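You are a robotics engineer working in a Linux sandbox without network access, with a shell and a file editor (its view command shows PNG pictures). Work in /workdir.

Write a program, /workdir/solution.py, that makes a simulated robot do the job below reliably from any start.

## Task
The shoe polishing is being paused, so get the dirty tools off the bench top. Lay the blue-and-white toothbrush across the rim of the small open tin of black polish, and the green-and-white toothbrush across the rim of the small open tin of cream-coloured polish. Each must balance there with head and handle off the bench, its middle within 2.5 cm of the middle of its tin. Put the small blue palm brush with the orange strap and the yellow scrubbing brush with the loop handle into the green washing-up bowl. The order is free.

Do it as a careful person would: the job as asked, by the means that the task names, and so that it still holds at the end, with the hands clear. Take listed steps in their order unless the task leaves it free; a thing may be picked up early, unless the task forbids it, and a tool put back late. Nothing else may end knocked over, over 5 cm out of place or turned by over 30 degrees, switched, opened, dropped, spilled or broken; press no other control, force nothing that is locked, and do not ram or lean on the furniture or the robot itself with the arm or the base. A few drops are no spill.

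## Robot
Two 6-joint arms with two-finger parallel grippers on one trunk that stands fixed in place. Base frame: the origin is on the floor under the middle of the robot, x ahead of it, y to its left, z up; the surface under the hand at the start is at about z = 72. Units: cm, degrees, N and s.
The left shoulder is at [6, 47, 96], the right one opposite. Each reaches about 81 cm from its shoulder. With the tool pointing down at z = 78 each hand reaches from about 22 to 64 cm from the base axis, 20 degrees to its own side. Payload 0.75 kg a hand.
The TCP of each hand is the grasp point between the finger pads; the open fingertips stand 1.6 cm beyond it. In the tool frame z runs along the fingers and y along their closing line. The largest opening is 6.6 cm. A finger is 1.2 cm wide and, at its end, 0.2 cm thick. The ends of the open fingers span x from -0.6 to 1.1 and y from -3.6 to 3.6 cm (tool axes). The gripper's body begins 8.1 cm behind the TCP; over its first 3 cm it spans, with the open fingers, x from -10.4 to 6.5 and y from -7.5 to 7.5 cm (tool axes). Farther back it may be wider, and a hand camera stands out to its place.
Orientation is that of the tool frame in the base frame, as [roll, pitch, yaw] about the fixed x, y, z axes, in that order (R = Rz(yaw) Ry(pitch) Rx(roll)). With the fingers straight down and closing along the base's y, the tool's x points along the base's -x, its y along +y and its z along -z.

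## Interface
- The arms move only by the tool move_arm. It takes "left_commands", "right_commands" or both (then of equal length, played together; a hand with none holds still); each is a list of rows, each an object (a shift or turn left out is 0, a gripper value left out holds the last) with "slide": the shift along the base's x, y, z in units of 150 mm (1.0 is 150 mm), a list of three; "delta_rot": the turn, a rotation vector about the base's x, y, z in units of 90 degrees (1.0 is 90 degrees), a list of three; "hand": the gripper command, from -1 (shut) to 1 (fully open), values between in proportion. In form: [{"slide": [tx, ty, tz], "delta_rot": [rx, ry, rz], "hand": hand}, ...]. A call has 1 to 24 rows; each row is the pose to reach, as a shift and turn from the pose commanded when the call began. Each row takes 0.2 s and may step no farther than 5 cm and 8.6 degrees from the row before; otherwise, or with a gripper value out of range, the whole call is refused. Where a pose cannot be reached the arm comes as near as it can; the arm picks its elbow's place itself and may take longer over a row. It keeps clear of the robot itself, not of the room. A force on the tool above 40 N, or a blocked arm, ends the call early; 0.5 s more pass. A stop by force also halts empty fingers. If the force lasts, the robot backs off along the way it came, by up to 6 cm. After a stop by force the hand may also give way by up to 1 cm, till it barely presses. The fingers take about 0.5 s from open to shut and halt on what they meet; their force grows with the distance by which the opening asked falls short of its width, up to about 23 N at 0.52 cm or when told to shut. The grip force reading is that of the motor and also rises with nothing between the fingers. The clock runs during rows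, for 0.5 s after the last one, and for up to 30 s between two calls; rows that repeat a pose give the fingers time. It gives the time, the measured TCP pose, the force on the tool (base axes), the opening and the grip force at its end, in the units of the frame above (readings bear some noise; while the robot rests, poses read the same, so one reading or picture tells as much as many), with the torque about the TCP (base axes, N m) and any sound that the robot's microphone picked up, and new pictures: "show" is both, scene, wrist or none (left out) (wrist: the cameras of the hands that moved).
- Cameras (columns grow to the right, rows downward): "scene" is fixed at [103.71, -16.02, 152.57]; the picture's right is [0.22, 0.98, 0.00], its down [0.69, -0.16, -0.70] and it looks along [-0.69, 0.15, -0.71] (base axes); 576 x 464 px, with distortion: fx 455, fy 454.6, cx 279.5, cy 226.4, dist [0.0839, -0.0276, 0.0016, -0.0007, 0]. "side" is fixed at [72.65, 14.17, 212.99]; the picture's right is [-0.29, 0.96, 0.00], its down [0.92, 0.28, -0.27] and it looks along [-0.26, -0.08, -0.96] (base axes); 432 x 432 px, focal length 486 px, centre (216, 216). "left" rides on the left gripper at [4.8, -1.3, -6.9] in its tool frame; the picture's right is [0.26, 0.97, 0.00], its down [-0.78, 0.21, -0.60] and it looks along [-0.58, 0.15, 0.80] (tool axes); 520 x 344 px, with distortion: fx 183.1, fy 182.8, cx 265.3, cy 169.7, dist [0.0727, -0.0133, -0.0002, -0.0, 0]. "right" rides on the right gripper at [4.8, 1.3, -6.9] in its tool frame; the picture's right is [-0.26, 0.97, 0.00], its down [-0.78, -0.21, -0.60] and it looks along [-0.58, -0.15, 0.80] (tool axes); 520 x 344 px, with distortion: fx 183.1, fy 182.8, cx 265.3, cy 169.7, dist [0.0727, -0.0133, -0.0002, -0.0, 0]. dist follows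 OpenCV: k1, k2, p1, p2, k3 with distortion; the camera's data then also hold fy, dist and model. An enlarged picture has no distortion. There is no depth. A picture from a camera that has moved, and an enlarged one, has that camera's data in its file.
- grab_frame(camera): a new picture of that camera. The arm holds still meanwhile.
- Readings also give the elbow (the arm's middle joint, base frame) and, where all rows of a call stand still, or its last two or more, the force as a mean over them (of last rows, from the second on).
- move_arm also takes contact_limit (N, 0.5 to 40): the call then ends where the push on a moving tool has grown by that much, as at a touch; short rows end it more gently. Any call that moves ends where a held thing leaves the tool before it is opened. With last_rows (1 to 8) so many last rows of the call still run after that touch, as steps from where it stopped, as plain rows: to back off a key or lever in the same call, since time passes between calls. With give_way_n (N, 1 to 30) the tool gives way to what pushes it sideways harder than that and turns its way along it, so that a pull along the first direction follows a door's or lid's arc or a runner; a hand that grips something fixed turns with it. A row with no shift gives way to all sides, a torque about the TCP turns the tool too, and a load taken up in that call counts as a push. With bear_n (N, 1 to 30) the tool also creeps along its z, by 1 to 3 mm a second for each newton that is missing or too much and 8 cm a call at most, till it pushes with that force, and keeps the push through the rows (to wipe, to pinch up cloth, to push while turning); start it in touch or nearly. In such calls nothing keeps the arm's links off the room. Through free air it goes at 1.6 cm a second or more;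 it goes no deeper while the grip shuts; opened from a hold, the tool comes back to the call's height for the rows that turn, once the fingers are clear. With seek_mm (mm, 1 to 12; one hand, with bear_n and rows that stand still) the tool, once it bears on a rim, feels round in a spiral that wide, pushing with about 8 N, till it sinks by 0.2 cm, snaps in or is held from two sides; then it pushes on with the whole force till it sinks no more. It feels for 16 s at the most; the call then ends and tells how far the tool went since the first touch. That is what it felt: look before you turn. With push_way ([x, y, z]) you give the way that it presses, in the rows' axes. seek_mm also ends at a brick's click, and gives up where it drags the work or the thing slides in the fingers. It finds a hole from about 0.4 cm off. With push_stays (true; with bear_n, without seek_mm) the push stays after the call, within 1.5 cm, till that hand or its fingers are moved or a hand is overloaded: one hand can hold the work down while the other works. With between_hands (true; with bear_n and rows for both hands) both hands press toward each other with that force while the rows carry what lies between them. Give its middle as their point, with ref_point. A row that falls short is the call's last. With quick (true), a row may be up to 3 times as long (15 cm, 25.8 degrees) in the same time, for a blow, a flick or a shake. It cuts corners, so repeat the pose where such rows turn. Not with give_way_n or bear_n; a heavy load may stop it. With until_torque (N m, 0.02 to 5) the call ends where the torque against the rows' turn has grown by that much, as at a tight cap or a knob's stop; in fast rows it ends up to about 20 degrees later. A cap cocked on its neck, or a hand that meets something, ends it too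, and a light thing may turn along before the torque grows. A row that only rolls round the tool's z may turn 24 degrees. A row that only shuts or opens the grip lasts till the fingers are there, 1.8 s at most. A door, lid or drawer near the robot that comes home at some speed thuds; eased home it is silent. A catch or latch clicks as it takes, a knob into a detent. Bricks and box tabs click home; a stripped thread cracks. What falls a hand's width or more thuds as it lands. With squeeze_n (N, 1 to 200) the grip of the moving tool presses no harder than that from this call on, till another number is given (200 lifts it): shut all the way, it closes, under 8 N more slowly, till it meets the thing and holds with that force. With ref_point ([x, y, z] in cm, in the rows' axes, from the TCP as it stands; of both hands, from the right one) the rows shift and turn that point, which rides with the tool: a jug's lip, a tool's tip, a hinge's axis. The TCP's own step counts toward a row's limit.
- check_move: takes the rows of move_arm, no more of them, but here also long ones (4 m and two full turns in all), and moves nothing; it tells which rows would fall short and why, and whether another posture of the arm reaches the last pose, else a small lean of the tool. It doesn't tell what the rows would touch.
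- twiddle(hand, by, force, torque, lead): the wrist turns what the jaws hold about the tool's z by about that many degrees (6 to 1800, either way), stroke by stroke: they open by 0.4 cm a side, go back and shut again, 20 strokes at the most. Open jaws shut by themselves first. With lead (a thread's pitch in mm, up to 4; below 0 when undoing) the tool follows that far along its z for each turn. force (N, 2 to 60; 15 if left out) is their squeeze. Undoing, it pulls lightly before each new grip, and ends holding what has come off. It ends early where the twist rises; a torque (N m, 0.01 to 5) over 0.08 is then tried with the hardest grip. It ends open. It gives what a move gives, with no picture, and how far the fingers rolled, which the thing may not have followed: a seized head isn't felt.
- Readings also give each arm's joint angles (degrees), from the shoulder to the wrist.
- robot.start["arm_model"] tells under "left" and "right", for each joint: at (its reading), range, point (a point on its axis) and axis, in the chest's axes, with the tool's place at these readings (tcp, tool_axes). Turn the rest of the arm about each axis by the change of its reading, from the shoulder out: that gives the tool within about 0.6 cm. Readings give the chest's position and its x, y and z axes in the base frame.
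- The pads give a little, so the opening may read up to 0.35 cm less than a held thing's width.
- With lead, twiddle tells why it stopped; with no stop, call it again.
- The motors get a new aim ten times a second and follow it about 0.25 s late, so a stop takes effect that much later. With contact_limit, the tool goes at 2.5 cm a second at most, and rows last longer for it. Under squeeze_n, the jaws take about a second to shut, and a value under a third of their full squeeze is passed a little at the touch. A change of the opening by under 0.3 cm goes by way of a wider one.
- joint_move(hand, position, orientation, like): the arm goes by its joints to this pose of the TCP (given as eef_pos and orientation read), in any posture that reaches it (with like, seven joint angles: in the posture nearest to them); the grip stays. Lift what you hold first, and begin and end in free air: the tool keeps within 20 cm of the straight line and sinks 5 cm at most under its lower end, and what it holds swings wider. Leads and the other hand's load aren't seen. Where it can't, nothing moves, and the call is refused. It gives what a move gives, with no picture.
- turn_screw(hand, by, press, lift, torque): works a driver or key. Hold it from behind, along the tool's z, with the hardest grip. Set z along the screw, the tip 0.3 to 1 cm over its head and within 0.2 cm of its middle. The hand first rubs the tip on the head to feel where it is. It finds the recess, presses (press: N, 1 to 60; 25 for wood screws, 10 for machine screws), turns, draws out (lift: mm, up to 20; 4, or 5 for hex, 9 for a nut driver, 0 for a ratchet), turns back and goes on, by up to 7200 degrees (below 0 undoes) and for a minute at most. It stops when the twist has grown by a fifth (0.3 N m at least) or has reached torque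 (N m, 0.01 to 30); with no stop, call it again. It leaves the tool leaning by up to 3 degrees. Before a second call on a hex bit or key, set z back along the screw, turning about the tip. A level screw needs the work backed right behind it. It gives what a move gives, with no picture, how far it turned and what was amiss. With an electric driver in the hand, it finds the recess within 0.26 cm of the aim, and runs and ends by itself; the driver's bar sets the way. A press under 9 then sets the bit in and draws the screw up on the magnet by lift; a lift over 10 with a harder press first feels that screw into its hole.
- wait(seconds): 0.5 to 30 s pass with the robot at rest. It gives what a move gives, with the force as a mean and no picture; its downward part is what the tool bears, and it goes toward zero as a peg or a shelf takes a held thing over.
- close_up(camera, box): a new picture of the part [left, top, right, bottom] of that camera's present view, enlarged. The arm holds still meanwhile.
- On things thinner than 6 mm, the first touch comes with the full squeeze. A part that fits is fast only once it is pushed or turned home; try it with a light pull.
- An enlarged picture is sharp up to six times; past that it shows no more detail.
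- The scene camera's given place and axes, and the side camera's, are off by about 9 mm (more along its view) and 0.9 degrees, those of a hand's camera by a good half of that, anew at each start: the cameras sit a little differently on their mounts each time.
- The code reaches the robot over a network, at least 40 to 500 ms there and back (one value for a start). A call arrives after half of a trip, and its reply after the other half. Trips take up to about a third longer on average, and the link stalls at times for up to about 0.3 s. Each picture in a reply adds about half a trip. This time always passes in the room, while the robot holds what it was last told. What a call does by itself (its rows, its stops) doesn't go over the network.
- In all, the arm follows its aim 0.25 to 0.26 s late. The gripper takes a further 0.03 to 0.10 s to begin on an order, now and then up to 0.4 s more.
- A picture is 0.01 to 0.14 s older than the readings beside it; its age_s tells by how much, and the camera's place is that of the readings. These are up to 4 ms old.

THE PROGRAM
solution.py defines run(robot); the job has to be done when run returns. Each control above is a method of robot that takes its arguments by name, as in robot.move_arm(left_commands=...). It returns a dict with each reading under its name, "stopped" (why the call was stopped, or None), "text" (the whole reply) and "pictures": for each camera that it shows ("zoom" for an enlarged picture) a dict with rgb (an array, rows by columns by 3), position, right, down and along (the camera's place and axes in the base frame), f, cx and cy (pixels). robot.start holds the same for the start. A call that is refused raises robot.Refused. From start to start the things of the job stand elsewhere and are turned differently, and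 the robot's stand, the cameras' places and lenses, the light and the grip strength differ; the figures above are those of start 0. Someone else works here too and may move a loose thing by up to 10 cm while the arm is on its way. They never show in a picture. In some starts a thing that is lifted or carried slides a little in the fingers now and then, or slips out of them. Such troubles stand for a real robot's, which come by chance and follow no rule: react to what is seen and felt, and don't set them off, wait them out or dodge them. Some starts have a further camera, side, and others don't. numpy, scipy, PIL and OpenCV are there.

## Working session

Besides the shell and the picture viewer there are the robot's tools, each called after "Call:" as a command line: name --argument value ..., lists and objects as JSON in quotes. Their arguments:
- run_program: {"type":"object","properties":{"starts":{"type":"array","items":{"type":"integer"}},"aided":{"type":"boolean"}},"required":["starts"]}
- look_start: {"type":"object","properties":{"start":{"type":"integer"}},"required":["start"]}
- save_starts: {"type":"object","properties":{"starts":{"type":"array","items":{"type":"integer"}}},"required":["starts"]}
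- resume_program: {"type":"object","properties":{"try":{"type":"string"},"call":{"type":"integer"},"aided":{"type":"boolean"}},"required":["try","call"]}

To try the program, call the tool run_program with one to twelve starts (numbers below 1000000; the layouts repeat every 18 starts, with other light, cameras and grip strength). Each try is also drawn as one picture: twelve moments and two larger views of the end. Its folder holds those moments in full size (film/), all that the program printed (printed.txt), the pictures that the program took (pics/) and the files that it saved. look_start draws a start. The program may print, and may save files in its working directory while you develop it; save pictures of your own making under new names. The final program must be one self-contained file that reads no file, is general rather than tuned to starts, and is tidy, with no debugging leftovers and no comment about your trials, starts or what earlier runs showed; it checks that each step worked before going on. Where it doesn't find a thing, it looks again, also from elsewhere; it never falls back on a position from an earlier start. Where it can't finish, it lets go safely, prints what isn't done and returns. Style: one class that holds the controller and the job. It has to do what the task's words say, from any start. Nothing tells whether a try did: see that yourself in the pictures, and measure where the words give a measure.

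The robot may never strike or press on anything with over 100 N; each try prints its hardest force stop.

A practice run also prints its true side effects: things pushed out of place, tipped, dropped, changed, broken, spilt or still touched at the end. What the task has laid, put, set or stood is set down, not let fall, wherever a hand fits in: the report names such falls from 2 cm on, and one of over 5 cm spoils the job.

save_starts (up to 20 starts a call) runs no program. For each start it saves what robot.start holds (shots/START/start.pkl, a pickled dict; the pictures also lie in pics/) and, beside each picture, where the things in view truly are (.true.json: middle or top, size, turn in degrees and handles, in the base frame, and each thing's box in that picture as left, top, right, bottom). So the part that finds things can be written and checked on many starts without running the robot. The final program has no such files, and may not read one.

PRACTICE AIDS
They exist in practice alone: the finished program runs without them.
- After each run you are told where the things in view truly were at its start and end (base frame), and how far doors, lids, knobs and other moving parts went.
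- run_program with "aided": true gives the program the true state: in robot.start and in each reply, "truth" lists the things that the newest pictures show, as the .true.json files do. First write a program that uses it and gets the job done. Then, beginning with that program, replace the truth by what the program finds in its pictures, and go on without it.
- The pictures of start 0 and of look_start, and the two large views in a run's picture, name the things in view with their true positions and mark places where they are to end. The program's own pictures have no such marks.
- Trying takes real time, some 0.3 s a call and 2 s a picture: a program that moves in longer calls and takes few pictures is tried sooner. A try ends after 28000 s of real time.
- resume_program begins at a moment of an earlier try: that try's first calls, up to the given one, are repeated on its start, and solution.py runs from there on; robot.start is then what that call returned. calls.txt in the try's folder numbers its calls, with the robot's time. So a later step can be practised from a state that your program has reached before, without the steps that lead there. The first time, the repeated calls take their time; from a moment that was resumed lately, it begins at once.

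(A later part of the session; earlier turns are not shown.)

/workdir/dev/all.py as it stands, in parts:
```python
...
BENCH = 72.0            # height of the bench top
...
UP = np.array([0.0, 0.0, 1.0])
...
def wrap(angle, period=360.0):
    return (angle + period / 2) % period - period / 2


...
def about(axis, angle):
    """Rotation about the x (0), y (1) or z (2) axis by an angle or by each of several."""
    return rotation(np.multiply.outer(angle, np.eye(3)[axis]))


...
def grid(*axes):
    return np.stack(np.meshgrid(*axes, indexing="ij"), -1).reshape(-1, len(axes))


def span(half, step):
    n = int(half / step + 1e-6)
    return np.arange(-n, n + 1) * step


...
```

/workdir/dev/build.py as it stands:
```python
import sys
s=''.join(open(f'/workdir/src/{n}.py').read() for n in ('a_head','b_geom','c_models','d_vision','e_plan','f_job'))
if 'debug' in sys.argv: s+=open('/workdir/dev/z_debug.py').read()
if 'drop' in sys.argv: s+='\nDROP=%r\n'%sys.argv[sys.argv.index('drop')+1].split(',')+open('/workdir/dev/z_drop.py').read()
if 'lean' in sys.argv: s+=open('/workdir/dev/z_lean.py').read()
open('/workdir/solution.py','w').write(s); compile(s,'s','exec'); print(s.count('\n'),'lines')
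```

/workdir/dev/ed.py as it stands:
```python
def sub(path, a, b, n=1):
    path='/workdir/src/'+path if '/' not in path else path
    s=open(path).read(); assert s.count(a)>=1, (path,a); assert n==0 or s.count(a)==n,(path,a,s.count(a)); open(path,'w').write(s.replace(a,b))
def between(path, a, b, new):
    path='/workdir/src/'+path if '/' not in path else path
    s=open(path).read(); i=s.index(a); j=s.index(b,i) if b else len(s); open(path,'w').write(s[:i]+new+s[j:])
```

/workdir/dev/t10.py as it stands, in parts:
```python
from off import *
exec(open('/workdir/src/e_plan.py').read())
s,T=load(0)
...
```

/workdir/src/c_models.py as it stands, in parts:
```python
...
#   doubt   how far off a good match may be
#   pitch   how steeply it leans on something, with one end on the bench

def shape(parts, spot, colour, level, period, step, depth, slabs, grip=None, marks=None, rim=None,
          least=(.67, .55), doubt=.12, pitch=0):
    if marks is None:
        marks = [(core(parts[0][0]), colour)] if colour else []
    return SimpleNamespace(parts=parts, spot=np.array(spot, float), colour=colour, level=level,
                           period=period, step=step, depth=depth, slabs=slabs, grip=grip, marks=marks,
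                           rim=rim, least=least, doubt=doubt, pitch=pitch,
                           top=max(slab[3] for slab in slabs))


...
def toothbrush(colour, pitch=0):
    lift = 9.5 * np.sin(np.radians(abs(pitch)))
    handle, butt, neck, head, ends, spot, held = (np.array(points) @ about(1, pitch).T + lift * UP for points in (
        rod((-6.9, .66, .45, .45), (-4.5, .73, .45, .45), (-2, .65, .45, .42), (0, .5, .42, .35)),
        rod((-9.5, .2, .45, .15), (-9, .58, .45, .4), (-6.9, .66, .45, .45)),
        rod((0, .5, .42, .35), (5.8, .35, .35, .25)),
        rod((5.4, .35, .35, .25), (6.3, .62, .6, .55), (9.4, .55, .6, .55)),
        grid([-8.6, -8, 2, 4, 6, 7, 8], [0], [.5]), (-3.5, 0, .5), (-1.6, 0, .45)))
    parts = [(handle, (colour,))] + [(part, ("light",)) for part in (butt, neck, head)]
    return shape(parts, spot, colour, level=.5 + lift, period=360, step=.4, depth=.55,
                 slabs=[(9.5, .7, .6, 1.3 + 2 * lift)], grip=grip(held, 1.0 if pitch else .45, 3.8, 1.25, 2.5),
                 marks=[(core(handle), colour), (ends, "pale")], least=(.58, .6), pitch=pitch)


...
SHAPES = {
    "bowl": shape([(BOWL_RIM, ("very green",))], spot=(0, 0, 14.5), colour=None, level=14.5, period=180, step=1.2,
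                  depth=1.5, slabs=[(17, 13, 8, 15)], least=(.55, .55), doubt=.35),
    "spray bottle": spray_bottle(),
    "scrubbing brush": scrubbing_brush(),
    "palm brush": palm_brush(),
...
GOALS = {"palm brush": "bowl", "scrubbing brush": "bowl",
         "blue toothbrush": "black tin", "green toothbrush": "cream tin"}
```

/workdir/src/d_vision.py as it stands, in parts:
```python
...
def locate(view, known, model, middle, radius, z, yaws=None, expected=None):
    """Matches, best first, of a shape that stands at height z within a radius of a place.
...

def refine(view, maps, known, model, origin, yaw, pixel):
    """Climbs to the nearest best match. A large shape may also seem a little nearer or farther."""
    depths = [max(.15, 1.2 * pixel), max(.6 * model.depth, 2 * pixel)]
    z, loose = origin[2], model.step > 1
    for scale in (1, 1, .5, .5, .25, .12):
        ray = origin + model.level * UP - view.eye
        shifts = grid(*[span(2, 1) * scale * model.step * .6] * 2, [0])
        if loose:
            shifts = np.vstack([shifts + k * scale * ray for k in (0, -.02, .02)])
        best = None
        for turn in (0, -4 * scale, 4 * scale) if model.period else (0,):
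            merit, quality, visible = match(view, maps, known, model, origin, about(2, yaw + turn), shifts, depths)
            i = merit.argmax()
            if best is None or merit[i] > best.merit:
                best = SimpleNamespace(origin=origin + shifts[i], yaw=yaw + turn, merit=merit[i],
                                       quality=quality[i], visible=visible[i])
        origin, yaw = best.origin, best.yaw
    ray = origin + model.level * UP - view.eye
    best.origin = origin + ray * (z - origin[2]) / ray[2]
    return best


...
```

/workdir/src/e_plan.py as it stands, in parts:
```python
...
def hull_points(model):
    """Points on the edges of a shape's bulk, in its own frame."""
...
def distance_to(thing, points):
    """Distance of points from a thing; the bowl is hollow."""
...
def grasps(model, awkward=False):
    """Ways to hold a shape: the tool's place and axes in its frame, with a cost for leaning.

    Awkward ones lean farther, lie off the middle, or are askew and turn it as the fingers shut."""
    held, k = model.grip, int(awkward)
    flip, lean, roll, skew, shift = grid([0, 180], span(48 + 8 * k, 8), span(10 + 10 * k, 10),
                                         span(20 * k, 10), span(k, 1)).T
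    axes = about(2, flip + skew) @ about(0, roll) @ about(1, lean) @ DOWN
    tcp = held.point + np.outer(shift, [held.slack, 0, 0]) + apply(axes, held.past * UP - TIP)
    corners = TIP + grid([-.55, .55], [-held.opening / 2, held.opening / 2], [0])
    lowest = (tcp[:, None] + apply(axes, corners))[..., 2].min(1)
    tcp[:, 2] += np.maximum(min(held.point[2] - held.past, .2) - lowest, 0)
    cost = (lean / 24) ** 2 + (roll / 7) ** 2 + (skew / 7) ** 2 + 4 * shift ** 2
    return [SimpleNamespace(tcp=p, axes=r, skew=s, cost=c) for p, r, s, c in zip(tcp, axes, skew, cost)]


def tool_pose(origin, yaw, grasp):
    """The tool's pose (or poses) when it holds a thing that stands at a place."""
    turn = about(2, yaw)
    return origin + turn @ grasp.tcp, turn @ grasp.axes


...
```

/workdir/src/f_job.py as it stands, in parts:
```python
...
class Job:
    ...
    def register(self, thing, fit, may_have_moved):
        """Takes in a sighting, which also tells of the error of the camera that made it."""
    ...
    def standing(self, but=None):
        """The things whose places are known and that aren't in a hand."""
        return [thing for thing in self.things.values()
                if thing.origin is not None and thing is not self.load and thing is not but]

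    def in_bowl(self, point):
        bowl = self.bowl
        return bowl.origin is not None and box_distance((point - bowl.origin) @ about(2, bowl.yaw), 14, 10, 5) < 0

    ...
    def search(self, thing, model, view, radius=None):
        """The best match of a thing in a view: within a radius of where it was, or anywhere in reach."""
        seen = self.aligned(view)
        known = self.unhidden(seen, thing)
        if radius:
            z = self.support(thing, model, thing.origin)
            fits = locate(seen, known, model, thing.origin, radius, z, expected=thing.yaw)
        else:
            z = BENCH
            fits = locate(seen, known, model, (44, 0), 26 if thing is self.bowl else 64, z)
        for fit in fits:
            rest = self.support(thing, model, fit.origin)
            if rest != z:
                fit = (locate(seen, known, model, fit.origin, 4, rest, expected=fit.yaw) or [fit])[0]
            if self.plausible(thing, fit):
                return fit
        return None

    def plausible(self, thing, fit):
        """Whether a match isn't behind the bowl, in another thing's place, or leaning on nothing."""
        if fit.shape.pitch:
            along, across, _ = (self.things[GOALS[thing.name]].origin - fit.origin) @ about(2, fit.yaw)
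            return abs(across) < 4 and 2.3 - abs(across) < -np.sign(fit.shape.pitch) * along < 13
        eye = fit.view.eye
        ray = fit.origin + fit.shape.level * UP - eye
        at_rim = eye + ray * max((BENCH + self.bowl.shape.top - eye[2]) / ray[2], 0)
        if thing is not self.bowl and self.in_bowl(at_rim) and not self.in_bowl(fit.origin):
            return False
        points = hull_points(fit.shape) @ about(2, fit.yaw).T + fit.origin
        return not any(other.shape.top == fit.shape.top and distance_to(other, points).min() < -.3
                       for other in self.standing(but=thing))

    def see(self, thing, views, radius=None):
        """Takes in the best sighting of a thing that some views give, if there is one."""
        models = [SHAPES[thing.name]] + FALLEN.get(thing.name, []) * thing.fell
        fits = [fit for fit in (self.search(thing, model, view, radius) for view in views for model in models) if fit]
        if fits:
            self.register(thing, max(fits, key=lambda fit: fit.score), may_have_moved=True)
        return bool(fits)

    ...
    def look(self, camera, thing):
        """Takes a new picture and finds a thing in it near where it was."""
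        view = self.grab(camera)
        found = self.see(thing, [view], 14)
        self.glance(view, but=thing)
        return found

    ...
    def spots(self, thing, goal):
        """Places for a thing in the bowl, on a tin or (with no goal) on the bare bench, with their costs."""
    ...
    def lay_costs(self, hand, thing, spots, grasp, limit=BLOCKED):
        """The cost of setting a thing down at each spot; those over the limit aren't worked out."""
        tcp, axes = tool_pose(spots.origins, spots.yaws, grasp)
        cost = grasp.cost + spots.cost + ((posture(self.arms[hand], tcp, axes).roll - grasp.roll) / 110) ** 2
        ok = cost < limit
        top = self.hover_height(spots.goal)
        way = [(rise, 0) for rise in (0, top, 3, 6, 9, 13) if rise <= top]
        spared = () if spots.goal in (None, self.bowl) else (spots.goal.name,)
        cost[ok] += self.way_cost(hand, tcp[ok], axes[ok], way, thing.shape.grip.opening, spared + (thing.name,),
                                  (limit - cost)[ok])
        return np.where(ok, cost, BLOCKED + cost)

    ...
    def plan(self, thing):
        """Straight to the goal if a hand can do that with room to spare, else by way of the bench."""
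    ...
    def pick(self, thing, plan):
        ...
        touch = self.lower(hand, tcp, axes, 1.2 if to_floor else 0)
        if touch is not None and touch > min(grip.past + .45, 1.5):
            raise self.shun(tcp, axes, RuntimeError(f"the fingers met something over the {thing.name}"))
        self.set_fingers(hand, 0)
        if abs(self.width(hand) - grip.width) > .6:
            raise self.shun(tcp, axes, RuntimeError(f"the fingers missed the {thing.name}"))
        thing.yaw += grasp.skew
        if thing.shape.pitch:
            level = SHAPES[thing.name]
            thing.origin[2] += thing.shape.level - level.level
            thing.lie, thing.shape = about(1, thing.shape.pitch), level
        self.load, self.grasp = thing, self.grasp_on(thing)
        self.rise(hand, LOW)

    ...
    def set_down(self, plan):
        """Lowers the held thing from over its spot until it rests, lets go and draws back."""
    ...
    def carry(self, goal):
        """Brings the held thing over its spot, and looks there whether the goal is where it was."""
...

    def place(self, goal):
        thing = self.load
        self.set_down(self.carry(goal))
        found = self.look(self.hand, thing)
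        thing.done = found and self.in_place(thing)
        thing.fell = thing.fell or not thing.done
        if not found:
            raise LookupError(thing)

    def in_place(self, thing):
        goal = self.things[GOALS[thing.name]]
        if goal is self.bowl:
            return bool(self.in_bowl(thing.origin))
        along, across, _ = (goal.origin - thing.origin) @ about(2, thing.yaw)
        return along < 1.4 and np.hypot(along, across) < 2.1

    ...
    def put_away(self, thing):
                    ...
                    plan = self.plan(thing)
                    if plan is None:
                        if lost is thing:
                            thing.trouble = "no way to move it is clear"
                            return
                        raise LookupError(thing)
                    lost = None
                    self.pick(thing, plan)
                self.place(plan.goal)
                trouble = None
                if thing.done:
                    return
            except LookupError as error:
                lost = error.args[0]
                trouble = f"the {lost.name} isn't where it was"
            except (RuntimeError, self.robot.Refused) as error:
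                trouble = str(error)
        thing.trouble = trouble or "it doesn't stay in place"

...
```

```bash
cd /workdir/dev; cp -r ../src ../src_bak5; cat > tmp.py <<'E'
from ed import *
# shapes: lift
sub('c_models.py','''#   pitch   how steeply it leans on something, with one end on the bench
''','''#   pitch   how steeply it leans on something, with one end on the bench
#   lift    how far that raises its middle
''')
sub('c_models.py','least=(.67, .55), doubt=.12, pitch=0):','least=(.67, .55), doubt=.12, pitch=0, lift=0):')
sub('c_models.py','''rim=rim, least=least, doubt=doubt, pitch=pitch,
''','''rim=rim, least=least, doubt=doubt, pitch=pitch, lift=lift,
''')
sub('c_models.py','least=(.58, .6), pitch=pitch)','least=(.58, .6), pitch=pitch, lift=lift)')
sub('f_job.py','''        tcp, axes = tool_pose(spots.origins, spots.yaws, grasp)
        cost = grasp.cost + spots.cost''','''        lie = about(1, thing.shape.pitch)
        levelled = SimpleNamespace(tcp=(grasp.tcp - thing.shape.lift * UP) @ lie, axes=lie.T @ grasp.axes)
        tcp, axes = tool_pose(spots.origins, spots.yaws, levelled)
        cost = grasp.cost + spots.cost''')
sub('f_job.py','''            level = SHAPES[thing.name]
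            thing.origin[2] += thing.shape.level - level.level
            thing.lie, thing.shape = about(1, thing.shape.pitch), level
''','''            thing.origin[2] += thing.shape.lift
            thing.lie, thing.shape = about(1, thing.shape.pitch), SHAPES[thing.name]
''')
# grasps
sub('e_plan.py','''    flip, lean, roll, skew, shift = grid([0, 180], span(48 + 8 * k, 8), span(10 + 10 * k, 10),
                                         span(20 * k, 10), span(k, 1)).T
''','''    ways = grid([0, 180], span(48 + 8 * k, 8), span(10 + 10 * k, 10), span(20 * k, 10), span(k, 1))
    flip, lean, roll, skew, shift = ways[np.abs(ways[:, 2:4]).sum(1) <= 20].T
''')
# plausibility
between('f_job.py','    def plausible(','    def see(','''    def plausible(self, thing, fit):
        """Whether a match isn't behind the bowl, inside another thing, or leaning on nothing."""
        eye, goal = fit.view.eye, self.things[GOALS.get(thing.name, "bowl")]
        if fit.shape.pitch:
            along, across, _ = (goal.origin - fit.origin) @ about(2, fit.yaw)
            return abs(across) < 4 and 2.3 - abs(across) < -np.sign(fit.shape.pitch) * along < 13
        ray = fit.origin + fit.shape.level * UP - eye
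        at_rim = eye + ray * max((BENCH + self.bowl.shape.top - eye[2]) / ray[2], 0)
        if thing is not self.bowl and self.in_bowl(at_rim) and not self.in_bowl(fit.origin):
            return False
        points = hull_points(fit.shape) @ about(2, fit.yaw).T + fit.origin
        for other in self.standing(but=thing):
            twin, under = other.shape.top == fit.shape.top, other is goal and thing.fell
            if (twin or under) and distance_to(other, points).min() < (-.3 if twin else -1):
                return False
        return True

''')
sub('f_job.py','''            fits = locate(seen, known, model, thing.origin, radius, z, expected=thing.yaw)
''','''            fits = [fit for fit in locate(seen, known, model, thing.origin, radius, z, expected=thing.yaw)
                    if fit.visible > .85 or not reverses(fit, thing)]
''')
sub('f_job.py','''self.register(thing, max(fits, key=lambda fit: fit.score), may_have_moved=True)''','''best = max(fits, key=lambda fit: fit.score + .05 * (fit.shape is thing.shape))
            self.register(thing, best, may_have_moved=True)''')
sub('d_vision.py','''def refine(view''','''def reverses(fit, thing):
    """Whether a match has a thing's middle part where it was, but its ends the other way round."""
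    was, now = (each.origin + about(2, each.yaw) @ each.shape.spot for each in (thing, fit))
    return np.hypot(*(now - was)[:2]) < 3 and abs(wrap(fit.yaw - thing.yaw, fit.shape.period or 1)) > 150


def refine(view''')
between('f_job.py','    def place(','    def in_place(','''    def place(self, goal):
        thing = self.load
        self.set_down(self.carry(goal))
        thing.done = self.look(self.hand, thing) and self.in_place(thing)
        if not thing.done:
            thing.fell = True
            raise LookupError(thing)

''')
sub('f_job.py','''                self.place(plan.goal)
                trouble = None
                if thing.done:
                    return
''','''                self.place(plan.goal)
                return
''')
sub('f_job.py','''thing.trouble = trouble or "it doesn't stay in place"''','thing.trouble = trouble')
E
cat ed.py; python3 tmp.py; sed -i 's/^    if .tooth. in thing.name or self.failed.*/    return _wt(self,hand,thing,awkward)/' z_lean.py; cd ..; python3 dev/build.py debug lean
```

```text
def sub(path, a, b, n=1):
    path='/workdir/src/'+path if '/' not in path else path
    s=open(path).read(); assert s.count(a)>=1, (path,a); assert n==0 or s.count(a)==n,(path,a,s.count(a)); open(path,'w').write(s.replace(a,b))
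def between(path, a, b, new):
    path='/workdir/src/'+path if '/' not in path else path
    s=open(path).read(); i=s.index(a); j=s.index(b,i) if b else len(s); open(path,'w').write(s[:i]+new+s[j:])
1512 lines
```

Call:
run_program --starts '[0,5,7,8,10,3,13,16]' --aided true

```text
start 0: the program ran to its end; ended at 397 s after 226 calls; force stops 0; side effects: none; picture: runs/017_start0/film.png
truly, at the start (base frame, cm): toothbrush middle [41.6, 25.9, 72.8], turned -90.0 degrees; tin of black polish middle [48.0, 38.3, 73.0], turned 102.0 degrees; toothbrush middle [42.9, -40.1, 72.8], turned -90.0 degrees; tin of clear polish middle [54.3, -29.2, 73.0], turned -44.0 degrees; blue palm brush middle [34.0, 40.1, 73.4], turned -28.0 degrees; washing up bowl middle [38.8, -3.0, 79.5], turned 175.0 degrees; scrubbing brush middle [32.7, -33.6, 76.2], turned -47.0 degrees
truly, at the end (base frame, cm): toothbrush middle [48.5, 37.9, 74.8], turned -51.0 degrees; tin of black polish middle [48.5, 38.7, 73.0], turned 99.0 degrees; toothbrush middle [53.4, -28.8, 74.8], turned 159.0 degrees; tin of clear polish middle [53.9, -29.5, 73.0], turned -44.0 degrees; blue palm brush middle [44.3, -6.2, 73.8], turned 146.0 degrees; washing up bowl middle [38.7, -3.2, 79.5], turned 174.0 degrees; scrubbing brush middle [33.7, -2.3, 76.6], turned 40.0 degrees; shoe cleaner spray trigger middle [56.0, -48.1, 90.0], turned to -0.0 degrees (shut 0.0, open 20.0); shoe cleaner spray middle [57.0, -51.0, 83.2], turned -70.0 degrees; sponge middle [60.0, -40.0, 73.6]
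truly, parts that move: shoe cleaner spray trigger turns from 0 (shut) to 20 (open) degrees: -0 at the start, -0 to -0 on the way, -0 at the end
!! KIND palm brush None
!! #9 pick  the palm brush has moved
!! KIND palm brush None
!! #14 pick  the palm brush has moved
!! KIND palm brush None
!! KIND scrubbing brush None
!! OFF blue toothbrush 5.9 1.3 #102
!! #107 place lost blue toothbrush
!! #153 send slipped green toothbrush
!! OFF green toothbrush -4.4 1.2 #179
!! #184 place lost green toothbrush
REVIEW []

start 5: the program ran to its end; ended at 336 s after 206 calls; force stops 0; side effects: none; picture: runs/017_start5/film.png
truly, at the start (base frame, cm): toothbrush middle [38.7, 36.4, 72.8], turned -90.0 degrees; tin of black polish middle [53.9, 32.6, 73.0], turned 97.0 degrees; toothbrush middle [47.1, -29.5, 72.8], turned -90.0 degrees; tin of clear polish middle [57.9, -24.6, 73.0], turned -96.0 degrees; blue palm brush middle [31.9, 40.2, 73.4], turned -43.0 degrees; washing up bowl middle [41.9, -0.6, 79.5], turned 84.0 degrees; scrubbing brush middle [31.6, -38.5, 76.2], turned 44.0 degrees; shoe cleaner spray trigger middle [55.9, -48.1, 90.0], turned to -0.0 degrees (shut 0.0, open 20.0); bamboo lacing stick middle [62.0, 17.5, 72.2], turned 65.0 degrees
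truly, at the end (base frame, cm): toothbrush middle [53.8, 32.1, 74.8], turned -100.0 degrees; tin of black polish middle [54.1, 32.5, 73.0], turned 97.0 degrees; toothbrush middle [57.6, -25.1, 74.8], turned -130.0 degrees; tin of clear polish middle [58.2, -25.3, 73.0], turned -96.0 degrees; blue palm brush middle [39.9, 3.4, 73.8], turned 27.0 degrees; washing up bowl middle [41.9, -0.6, 79.5], turned 84.0 degrees; scrubbing brush middle [40.8, -5.8, 76.6], turned 38.0 degrees; shoe cleaner spray trigger middle [55.9, -48.1, 90.0], turned to -0.0 degrees (shut 0.0, open 20.0); shoe cleaner spray middle [57.0, -51.0, 83.2], turned -70.0 degrees; sponge middle [60.0, -40.0, 73.6]
truly, parts that move: shoe cleaner spray trigger turns from 0 (shut) to 20 (open) degrees: -0 at the start, -0 to -0 on the way, -0 at the end
!! KIND palm brush None
!! KIND scrubbing brush None
!! OFF blue toothbrush -4.2 1.4 #95
!! #100 place lost blue toothbrush
!! OFF green toothbrush -8.5 1.5 #155
!! #159 place lost green toothbrush
REVIEW []

start 7: the program ran to its end; ended at 380 s after 199 calls; force stops 0; side effects: none; picture: runs/017_start7/film.png
truly, at the start (base frame, cm): toothbrush middle [41.0, 34.7, 72.8], turned -90.0 degrees; tin of black polish middle [49.0, 32.5, 73.0], turned 2.0 degrees; toothbrush middle [46.8, -28.7, 72.8], turned -90.0 degrees; tin of clear polish middle [60.7, -22.6, 73.0], turned 101.0 degrees; blue palm brush middle [27.3, 35.0, 73.4], turned 147.0 degrees; washing up bowl middle [38.0, 2.0, 79.5], turned 15.0 degrees; scrubbing brush middle [30.4, -43.1, 76.2], turned -22.0 degrees; bamboo lacing stick middle [62.0, 17.5, 72.2], turned 65.0 degrees
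truly, at the end (base frame, cm): toothbrush middle [48.9, 32.2, 74.8], turned -50.0 degrees; tin of black polish middle [48.7, 32.5, 73.0], turned 1.0 degrees; toothbrush middle [60.3, -22.5, 74.0], turned -118.0 degrees; tin of clear polish middle [60.0, -22.2, 73.0], turned 101.0 degrees; blue palm brush middle [45.4, 3.6, 73.8], turned 14.0 degrees; washing up bowl middle [38.0, 2.0, 79.5], turned 14.0 degrees; scrubbing brush middle [33.4, 1.4, 76.6], turned 58.0 degrees; shoe cleaner spray trigger middle [55.9, -48.1, 90.0], turned to -0.0 degrees (shut 0.0, open 20.0); shoe cleaner spray middle [57.0, -51.0, 83.2], turned -70.0 degrees; sponge middle [60.0, -40.0, 73.6]
truly, parts that move: shoe cleaner spray trigger turns from 0 (shut) to 20 (open) degrees: -0 at the start, -0 to -0 on the way, -0 at the end
!! KIND palm brush None
!! KIND scrubbing brush None
!! OFF blue toothbrush 8.4 -0.3 #88
!! #93 place lost blue toothbrush
!! OFF green toothbrush -5.6 -0.2 #148
!! #153 place lost green toothbrush
REVIEW []

start 8: the program ran to its end; ended at 367 s after 207 calls; force stops 0; side effects: none; picture: runs/017_start8/film.png
truly, at the start (base frame, cm): toothbrush middle [36.9, 43.8, 72.8], turned -90.0 degrees; tin of black polish middle [52.6, 36.2, 73.0], turned -59.0 degrees; toothbrush middle [40.7, -37.1, 72.8], turned -90.0 degrees; tin of clear polish middle [49.0, -20.8, 73.0], turned -65.0 degrees; blue palm brush middle [27.9, 35.2, 73.4], turned 151.0 degrees; washing up bowl middle [36.8, 5.5, 79.5], turned -179.0 degrees; scrubbing brush middle [31.6, -36.4, 76.2], turned -91.0 degrees
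truly, at the end (base frame, cm): toothbrush middle [52.2, 35.6, 74.8], turned -78.0 degrees; tin of black polish middle [52.3, 36.1, 73.0], turned -62.0 degrees; toothbrush middle [48.8, -21.4, 74.8], turned -49.0 degrees; tin of clear polish middle [48.9, -20.9, 73.0], turned -66.0 degrees; blue palm brush middle [44.8, 5.5, 73.8], turned 0.0 degrees; washing up bowl middle [36.8, 5.5, 79.5], turned -179.0 degrees; scrubbing brush middle [33.8, 5.7, 76.6], turned -118.0 degrees; shoe cleaner spray trigger middle [55.9, -43.1, 90.0], turned to -0.0 degrees (shut 0.0, open 20.0); shoe cleaner spray middle [57.0, -46.0, 83.2], turned -70.0 degrees; sponge middle [60.0, -35.0, 73.6]
truly, parts that move: shoe cleaner spray trigger turns from 0 (shut) to 20 (open) degrees: -0 at the start, -0 to -0 on the way, -0 at the end
!! KIND palm brush None
!! KIND scrubbing brush None
!! #42 pick lost scrubbing brush
!! KIND scrubbing brush None
!! OFF blue toothbrush 4.5 -0.8 #102
!! #107 place lost blue toothbrush
!! OFF green toothbrush 6.9 0.9 #163
!! #168 place lost green toothbrush
REVIEW []

start 10: the program ran to its end; ended at 406 s after 215 calls; force stops 0; side effects: none; picture: runs/017_start10/film.png
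truly, at the start (base frame, cm): toothbrush middle [38.8, 35.0, 72.8], turned -90.0 degrees; tin of black polish middle [52.1, 21.1, 73.0], turned -49.0 degrees; toothbrush middle [50.7, -40.7, 72.8], turned -90.0 degrees; tin of clear polish middle [61.6, -22.5, 73.0], turned 26.0 degrees; blue palm brush middle [29.0, 31.4, 73.4], turned 171.0 degrees; washing up bowl middle [38.4, -0.1, 79.5], turned 178.0 degrees; scrubbing brush middle [44.0, -34.7, 76.2], turned -99.0 degrees
truly, at the end (base frame, cm): toothbrush middle [51.8, 20.2, 74.8], turned -90.0 degrees; tin of black polish middle [52.1, 21.1, 73.0], turned -49.0 degrees; toothbrush middle [62.6, -22.2, 74.8], turned 0.0 degrees; tin of clear polish middle [61.7, -22.5, 73.0], turned 27.0 degrees; blue palm brush middle [31.9, -0.7, 73.8], turned -151.0 degrees; washing up bowl middle [38.4, -0.1, 79.5], turned 178.0 degrees; scrubbing brush middle [41.3, -0.6, 76.6], turned -121.0 degrees; shoe cleaner spray trigger middle [55.9, -53.1, 90.0], turned to -0.0 degrees (shut 0.0, open 20.0); shoe cleaner spray middle [57.0, -56.0, 83.2], turned -70.0 degrees; sponge middle [60.0, -45.0, 73.6]
truly, parts that move: shoe cleaner spray trigger turns from 0 (shut) to 20 (open) degrees: -0 at the start, -0 to -0 on the way, -0 at the end
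!! KIND palm brush None
!! KIND scrubbing brush None
!! OFF blue toothbrush -6.2 -2.0 #92
!! #97 place lost blue toothbrush
!! #133 pick lost green toothbrush
!! OFF green toothbrush 8.3 -1.5 #165
!! #169 place lost green toothbrush
REVIEW []

start 3: the program ran to its end; ended at 375 s after 239 calls; force stops 0; side effects: none; picture: runs/017_start3/film.png
truly, at the start (base frame, cm): toothbrush middle [41.9, 26.2, 72.8], turned -90.0 degrees; tin of black polish middle [52.9, 28.1, 73.0], turned 63.0 degrees; toothbrush middle [50.9, -38.1, 72.8], turned -90.0 degrees; tin of clear polish middle [68.1, -30.5, 73.0], turned -8.0 degrees; blue palm brush middle [33.0, 22.4, 73.4], turned 64.0 degrees; washing up bowl middle [45.0, -12.6, 79.5], turned 3.0 degrees; scrubbing brush middle [33.2, -44.3, 76.2], turned 100.0 degrees; shoe cleaner spray trigger middle [61.0, -53.1, 90.0], turned to -0.0 degrees (shut 0.0, open 20.0)
truly, at the end (base frame, cm): toothbrush middle [52.6, 27.8, 74.8], turned -100.0 degrees; tin of black polish middle [53.0, 28.1, 73.0], turned 63.0 degrees; toothbrush middle [68.0, -30.6, 74.8], turned -21.0 degrees; tin of clear polish middle [67.6, -30.7, 73.0], turned -8.0 degrees; blue palm brush middle [50.9, -10.2, 73.8], turned 62.0 degrees; washing up bowl middle [45.0, -12.6, 79.5], turned 3.0 degrees; scrubbing brush middle [39.7, -13.3, 76.6], turned 137.0 degrees; shoe cleaner spray trigger middle [61.0, -53.1, 90.0], turned to -0.0 degrees (shut 0.0, open 20.0); shoe cleaner spray middle [62.0, -56.0, 83.2], turned -70.0 degrees
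truly, parts that move: shoe cleaner spray trigger turns from 0 (shut) to 20 (open) degrees: -0 at the start, -0 to -0 on the way, -0 at the end
!! KIND palm brush None
!! #33 place lost palm brush
!! KIND palm brush None
!! KIND scrubbing brush None
!! OFF blue toothbrush -7.2 1.1 #128
!! #133 place lost blue toothbrush
!! OFF green toothbrush 7.8 -0.0 #190
!! #195 place lost green toothbrush
REVIEW []

start 13: the program ran to its end; ended at 329 s after 212 calls; force stops 0; side effects: none; picture: runs/017_start13/film.png
truly, at the start (base frame, cm): toothbrush middle [46.6, 43.5, 72.8], turned -90.0 degrees; tin of black polish middle [56.8, 36.9, 73.0], turned -128.0 degrees; toothbrush middle [45.7, -28.7, 72.8], turned -90.0 degrees; tin of clear polish middle [60.9, -22.1, 73.0], turned 171.0 degrees; blue palm brush middle [31.1, 29.6, 73.4], turned 81.0 degrees; washing up bowl middle [43.1, 3.2, 79.5], turned -15.0 degrees; scrubbing brush middle [33.6, -33.8, 76.2], turned 137.0 degrees; shoe cleaner spray trigger middle [61.0, -43.1, 90.0], turned to -0.0 degrees (shut 0.0, open 20.0)
truly, at the end (base frame, cm): toothbrush middle [56.4, 36.4, 74.8], turned -120.0 degrees; tin of black polish middle [56.8, 36.9, 73.0], turned -128.0 degrees; toothbrush middle [59.8, -22.3, 74.8], turned -122.0 degrees; tin of clear polish middle [60.0, -22.0, 73.0], turned 173.0 degrees; blue palm brush middle [45.2, 0.2, 73.8], turned 107.0 degrees; washing up bowl middle [43.0, 3.0, 79.5], turned -15.0 degrees; scrubbing brush middle [39.0, 2.9, 76.6], turned -104.0 degrees; shoe cleaner spray trigger middle [61.0, -43.1, 90.0], turned to -0.0 degrees (shut 0.0, open 20.0); shoe cleaner spray middle [62.0, -46.0, 83.2], turned -70.0 degrees
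truly, parts that move: shoe cleaner spray trigger turns from 0 (shut) to 20 (open) degrees: -0 at the start, -0 to -0 on the way, -0 at the end
!! KIND palm brush None
!! KIND scrubbing brush None
!! OFF blue toothbrush -6.8 -1.6 #104
!! #109 place lost blue toothbrush
!! OFF green toothbrush -8.5 -0.5 #161
!! #165 place lost green toothbrush
REVIEW []

start 16: the program ran to its end; ended at 353 s after 223 calls; force stops 0; side effects: none; picture: runs/017_start16/film.png
truly, at the start (base frame, cm): toothbrush middle [38.2, 37.9, 72.8], turned -90.0 degrees; tin of black polish middle [52.3, 29.6, 73.0], turned 1.0 degrees; toothbrush middle [41.8, -44.4, 72.8], turned -90.0 degrees; tin of clear polish middle [52.8, -29.5, 73.0], turned 128.0 degrees; blue palm brush middle [27.5, 24.6, 73.4], turned 10.0 degrees; washing up bowl middle [35.0, 0.8, 79.5], turned -94.0 degrees; scrubbing brush middle [32.2, -24.0, 76.2], turned -161.0 degrees
truly, at the end (base frame, cm): toothbrush middle [52.5, 29.1, 74.8], turned -79.0 degrees; tin of black polish middle [52.4, 29.6, 73.0], turned 1.0 degrees; toothbrush middle [52.4, -30.3, 74.8], turned -130.0 degrees; tin of clear polish middle [52.6, -29.6, 73.0], turned 126.0 degrees; blue palm brush middle [34.4, 18.3, 73.4], turned 8.0 degrees; washing up bowl middle [35.0, 0.8, 79.5], turned -94.0 degrees; scrubbing brush middle [34.9, -2.8, 76.6], turned -138.0 degrees; shoe cleaner spray trigger middle [55.9, -48.1, 90.0], turned to -0.0 degrees (shut 0.0, open 20.0); shoe cleaner spray middle [57.0, -51.0, 83.2], turned -70.0 degrees; sponge middle [60.0, -40.0, 73.6]
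truly, parts that move: shoe cleaner spray trigger turns from 0 (shut) to 20 (open) degrees: -0 at the start, -0 to -0 on the way, -0 at the end
!! KIND palm brush None
!! #15 pick  the palm brush has moved
!! no plan palm brush
!! no plan palm brush
!! KIND scrubbing brush None
!! OFF blue toothbrush 6.3 -1.8 #80
!! #85 place lost blue toothbrush
!! OFF green toothbrush 7.6 1.4 #141
!! #146 place lost green toothbrush
REVIEW ['palm brush']
!! no plan palm brush
!! no plan palm brush
REVIEW ['palm brush']
!! no plan palm brush
!! no plan palm brush
REVIEW ['palm brush']
Not done: the palm brush isn't at the bowl (no way to move it is clear).
```

```bash
cd /workdir/dev; export OMP_NUM_THREADS=1; cat mc.py; cat mv.py; python3 mv.py 007 008 009 013 014 016 017 2>&1 | tail -40; grep -E "green toothbrush|touch|picked" ../runs/017_start7/dbg.txt | tail -14 | cut -c1-160
```

```text
"""moved things: how often is there no grasp?"""
from off import *
from multiprocessing import Pool
def setup(i):
    s,T=load(i); J=Job(SimpleNamespace(start=s)); J.survey()
    for n,x in T.items():
        t=J.things[n]; yaw=x['yaw']
        if t.origin is not None and n!='spray bottle':
            yaw=t.yaw+wrap(yaw-t.yaw,90)
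        J.reset(t,[*x['centre'][:2],BENCH],yaw)
    if J.things['spray bottle'].origin is None: J.reset(J.things['spray bottle'],[57,-50,72],110)
    for h in SIDE: J.estimate[J.slots[h]]=0
    J.map_clutter(); return J
def moves(J,n,rng,count):
    t=J.things[n]; o,y=t.origin.copy(),t.yaw; k=0
    for _ in range(count*10):
        t.origin=o+about(2,rng.uniform(0,360))@[rng.uniform(5,10),0,0]; t.yaw=y+rng.normal()*6
        P=placed(t,hull_points(t.shape)); P[:,2]=72.5
        b=J.bowl
        if P[:,0].min()<EDGE or box_distance((P-b.origin)@about(2,b.yaw),17,13,8).min()<-1: continue
        if any(distance_to(u,P).min()<.3 for u in J.standing(but=t) if u is not b): continue
        yield t; k+=1
        if k==count: break
    t.origin,t.yaw=o,y
def one(i):
    J=setup(i); rng=np.random.default_rng(i); out=[]
    for n in GOALS:
        for t in moves(J,n,rng,25):
            c=min([w.cost for h in SIDE for w in J.ways_to_take(h,t)[:1]],default=1e3)
            b=J.bowl; P=placed(t,hull_points(t.shape))
            out.append((i,n,t.origin.copy(),t.yaw,c,box_distance((P-b.origin)@about(2,b.yaw),17,13,8).min(),min((distance_to(u,P).min(),u.name) for u in J.standing(but=t) if u is not b)))
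    return out
if __name__=='__main__':
    R=sum(Pool(2).map(one,range(18),1),[]); pickle.dump(R,open('mc.pkl','wb'))
    for n in GOALS:
        c=np.array([r[4] for r in R if r[1]==n]); print(n,len(c),'none %.3f  >60 %.3f >30 %.3f >15 %.3f'%((c>=1e3).mean(),(c>60).mean(),(c>30).mean(),(c>15).mean()))
    for r in R:
        if r[4]>60: print(r[0],r[1],r[2][:2],'%.0f cost %.0f bowl %.1f'%r[3:6],'%.1f %s'%r[6])
from off import *
import glob,os
for pat in sys.argv[1:]:
  for d in sorted(glob.glob(f'/workdir/runs/{pat}*'),key=lambda s:(s.split('_')[0],int(s.split('start')[1]))):
    if not os.path.exists(d+'/log.pkl'): continue
    L,N=pickle.load(open(d+'/log.pkl','rb')); last={}; first={}
    for k,(n,kw,r) in enumerate(L):
        for x in r.get('truth') or []:
            nm=tname(x) if 'centre' in x else None
            if not nm: continue
            if nm in last:
                k0,y=last[nm]; dd=np.array(x['centre'])-y['centre']
                lift=max(x['foot_top_z'][0],y['foot_top_z'][0])>72.2
                if np.linalg.norm(dd)>1.5 and not lift:
                    b=last['bowl'][1]; g=box_distance((np.array(x['centre'])-b['centre'])@about(2,b['yaw']+90*(b['size'][0]<b['size'][1])),17,13,8)
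                    print(d.split('/')[-1],nm,'#%d-%d'%(k0,k),np.array(y['centre'][:2]),dd[:2],'%.1f'%np.linalg.norm(dd),'yaw %.0f'%wrap(x.get('yaw',0)-y.get('yaw',0)),'bowl gap %.1f'%g)
            last[nm]=(k,x)
007_start5 scrubbing brush #46-47 [ 31.6 -38.5] [-0.4 -6.6] 6.6 yaw -3 bowl gap 28.4
007_start7 palm brush #7-8 [27.3 35. ] [3.6 8.1] 8.9 yaw -9 bowl gap 28.5
007_start9 scrubbing brush #50-51 [ 32.2 -23.1] [4.3 5.9] 7.3 yaw 0 bowl gap 7.1
007_start10 palm brush #7-8 [29.  31.4] [4.1 5.5] 6.9 yaw -1 bowl gap 23.8
008_start14 scrubbing brush #50-51 [ 38.8 -31.9] [3.  9.3] 9.8 yaw 1 bowl gap 8.7
008_start18 blue toothbrush #78-79 [41.6 25.9] [-4.7  5. ] 6.9 yaw -1 bowl gap 20.6
009_start13 blue toothbrush #89-90 [46.6 43.5] [5.5 7.8] 9.5 yaw 4 bowl gap 35.9
009_start25 scrubbing brush #44-45 [ 30.4 -43.1] [ 1.  -4.9] 5.0 yaw 1 bowl gap 34.8
009_start28 blue toothbrush #83-84 [38.8 35. ] [-9.2  2.8] 9.6 yaw 19 bowl gap 24.6
013_start34 palm brush #7-8 [27.5 24.6] [ 6.2 -3.6] 7.2 yaw 4 bowl gap 3.1
013_start34 palm brush #8-9 [33.7 21. ] [ 1.5 -0.8] 1.7 yaw 1 bowl gap 2.4
013_start40 palm brush #7-8 [35.1 29.3] [-3.2  3.9] 5.0 yaw 1 bowl gap 19.6
016_start1 palm brush #8-9 [30.2 32.8] [4.6 5.3] 7.0 yaw 1 bowl gap 21.1
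016_start1 scrubbing brush #92-93 [ 30.1 -37.6] [-0.7  0.9] 2.1 yaw -3 bowl gap 20.3
016_start1 green toothbrush #203-204 [ 48.6 -29.2] [0.3 0. ] 2.3 yaw 0 bowl gap 12.6
016_start5 palm brush #7-8 [31.9 40.2] [-0.3  9.9] 9.9 yaw 0 bowl gap 33.7
016_start7 blue toothbrush #111-112 [40.8 34.7] [-0.1  0.1] 2.8 yaw 2 bowl gap 18.1
016_start12 scrubbing brush #46-47 [ 28.8 -38.2] [-3.9 -5.7] 6.9 yaw 1 bowl gap 31.1
016_start15 green toothbrush #174-175 [ 45.4 -43.3] [5.2 2.1] 5.6 yaw -12 bowl gap 29.4
017_start0 palm brush #7-8 [34.  40.1] [-6.  -2.4] 6.5 yaw -9 bowl gap 27.0
017_start8 scrubbing brush #40-41 [ 31.6 -36.4] [-1.7  9.7] 9.8 yaw 1 bowl gap 19.1
017_start10 green toothbrush #131-132 [ 50.7 -40.7] [1.9 7.1] 7.3 yaw 2 bowl gap 20.7
017_start16 palm brush #13-14 [27.5 24.6] [ 6.9 -6.3] 9.3 yaw -2 bowl gap 0.4
  #199 NOT SEEN scene green toothbrush (14,)
  #199 NOT SEEN scene green toothbrush (14,)
  #199 NOT SEEN scene green toothbrush (14,)
  #199 NOT SEEN scene green toothbrush (14,)
  #199 NOT SEEN scene green toothbrush (14,)
  #199 NOT SEEN scene green toothbrush (14,)
  #199 NOT SEEN side green toothbrush (14,)
  #199 NOT SEEN side green toothbrush (14,)
  #199 NOT SEEN side green toothbrush (14,)
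  #199 NOT SEEN side green toothbrush (14,)
  #199 NOT SEEN side green toothbrush (14,)
  #199 NOT SEEN side green toothbrush (14,)
  #199 NOT SEEN side green toothbrush (14,)
  #199 seen scene green toothbrush [ 60.3 -22.4  74. ] -118 q0.84 v1.00 c0.96  err [0.08 0.02] -1 tilt 163 z [72.4, 75.7] [-0.68 -0.06  0.33  0.62 -1.08  1.26]
```

```bash
cd /workdir; ls runs/017_start7/film runs/017_start7/pics | tail -32; python3 - <<'E'
import cv2,glob,numpy as np
a=sorted(glob.glob('/workdir/runs/017_start7/pics/*right*.png'))[-1]; b=sorted(glob.glob('/workdir/runs/017_start7/pics/*zoom*.png')); c=sorted(glob.glob('/workdir/runs/017_start16/pics/*left*.png'))[-1]; d=sorted(glob.glob('/workdir/runs/017_start16/pics/*zoom*.png'))
ims=[cv2.resize(cv2.imread(x),(640,460)) for x in (a,b[0],c,d[-1])]
cv2.imwrite('/workdir/dev/a.png',np.vstack([np.hstack(ims[:2]),np.hstack(ims[2:])]))
E
```

```text
159_right.json
159_right.png
161_right.json
161_right.png
178_right.json
178_right.png
184_right.json
184_right.png
191_right.json
191_right.png
195_right.json
195_right.png
198_right.json
198_right.png
212_right.json
212_right.png
213_scene.json
213_scene.png
226_right.json
226_right.png
229_scene.json
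229_scene.png
230_zoom.json
230_zoom.png
231_zoom.json
231_zoom.png
232_side.json
232_side.png
233_zoom.json
233_zoom.png
234_zoom.json
234_zoom.png
```

View /workdir/dev/a.png

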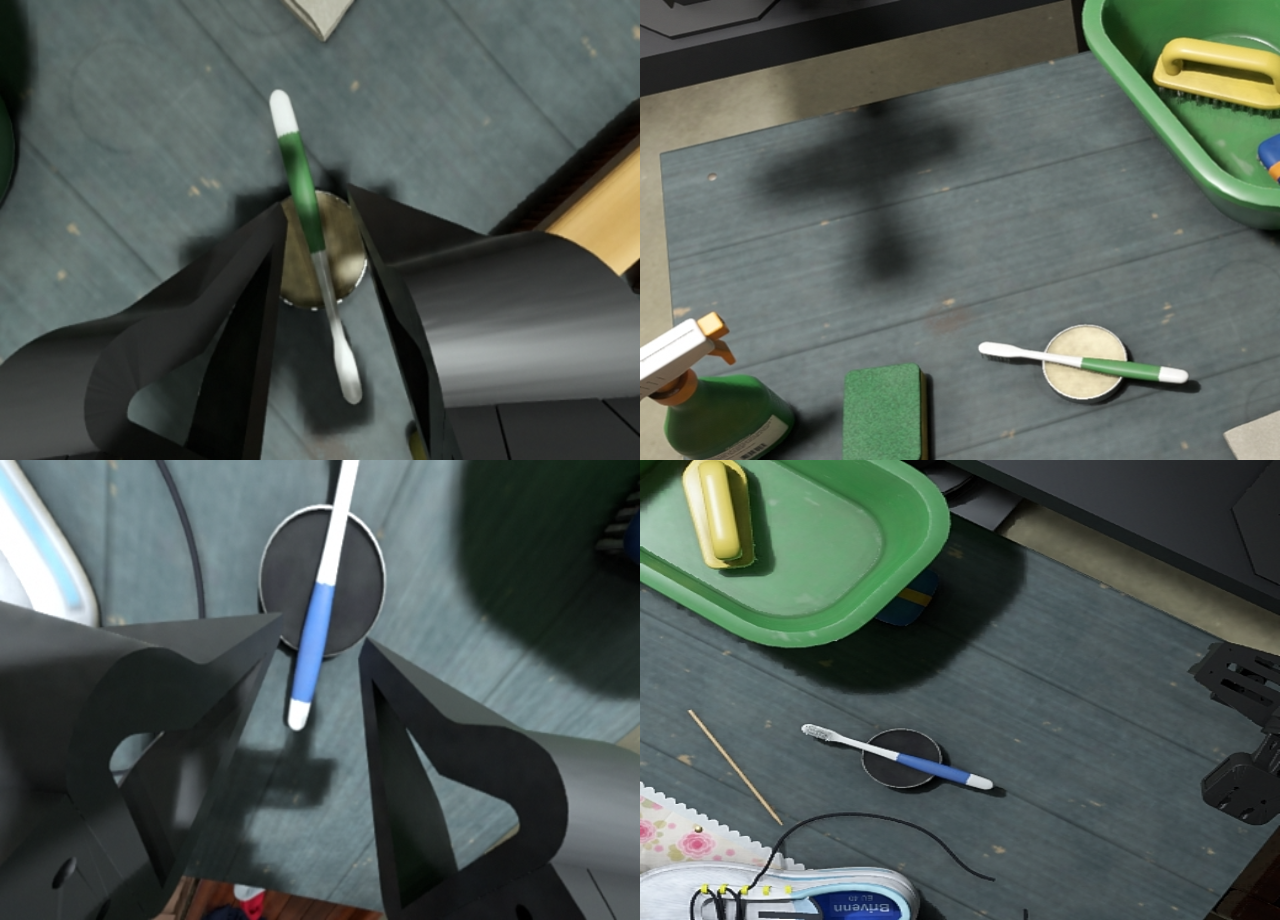

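```bash
cd /workdir/dev; export OMP_NUM_THREADS=1; sed -i 's/c=min(\[w.cost for h in SIDE for w in J.ways_to_take(h,t)\[:1\]\],default=1e3)/c=min([w.cost for h in SIDE for w in J.ways_to_take(h,t)[:1]] or [w.cost for h in SIDE for w in J.ways_to_take(h,t,True)[:1]],default=1e3)/; s/moves(J,n,rng,25)/moves(J,n,rng,40)/; s/<-1: continue/<-2.5: continue/' mc.py; time python3 mc.py > o1.txt; head -4 o1.txt; awk '/cost 1000/' o1.txt | head -90
```

```text
palm brush 720 none 0.010  >60 0.010 >30 0.013 >15 0.021
scrubbing brush 720 none 0.006  >60 0.006 >30 0.006 >15 0.015
blue toothbrush 720 none 0.000  >60 0.000 >30 0.000 >15 0.000
green toothbrush 720 none 0.008  >60 0.008 >30 0.021 >15 0.042
9 scrubbing brush [ 33.4  -13.74] 173 cost 1000 bowl -1.4 4.6 green toothbrush
10 green toothbrush [ 49.44 -33.55] 274 cost 1000 bowl 10.8 0.4 scrubbing brush
10 green toothbrush [ 49.31 -34.99] 272 cost 1000 bowl 12.2 0.5 scrubbing brush
10 green toothbrush [ 48.67 -32.8 ] 264 cost 1000 bowl 10.1 0.3 scrubbing brush
10 green toothbrush [ 49.14 -35.01] 266 cost 1000 bowl 12.3 0.8 scrubbing brush
10 green toothbrush [ 48.32 -50.03] 274 cost 1000 bowl 27.2 0.9 scrubbing brush
15 green toothbrush [ 49.24 -50.64] 265 cost 1000 bowl 29.2 0.6 spray bottle
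16 palm brush [29.42 18.99] 6 cost 1000 bowl -1.5 8.7 blue toothbrush
16 palm brush [29.34 19.16] 19 cost 1000 bowl -1.5 8.3 blue toothbrush
16 palm brush [29.86 18.44] 7 cost 1000 bowl -2.1 8.9 blue toothbrush
16 palm brush [27.37 18.07] 3 cost 1000 bowl -2.4 10.8 blue toothbrush
16 palm brush [29.33 18.04] 2 cost 1000 bowl -2.5 9.6 blue toothbrush
16 palm brush [31.59 19.  ] 16 cost 1000 bowl -2.2 7.4 blue toothbrush
16 palm brush [29.24 18.58] 23 cost 1000 bowl -2.2 8.8 blue toothbrush
16 scrubbing brush [ 39.71 -17.58] 196 cost 1000 bowl -2.3 8.6 cream tin
16 scrubbing brush [ 40.02 -19.43] 191 cost 1000 bowl -0.2 6.4 cream tin
16 scrubbing brush [ 40.58 -18.94] 195 cost 1000 bowl -0.7 7.0 cream tin
real	1m47.859s
user	3m29.668s
sys	0m1.728s
```

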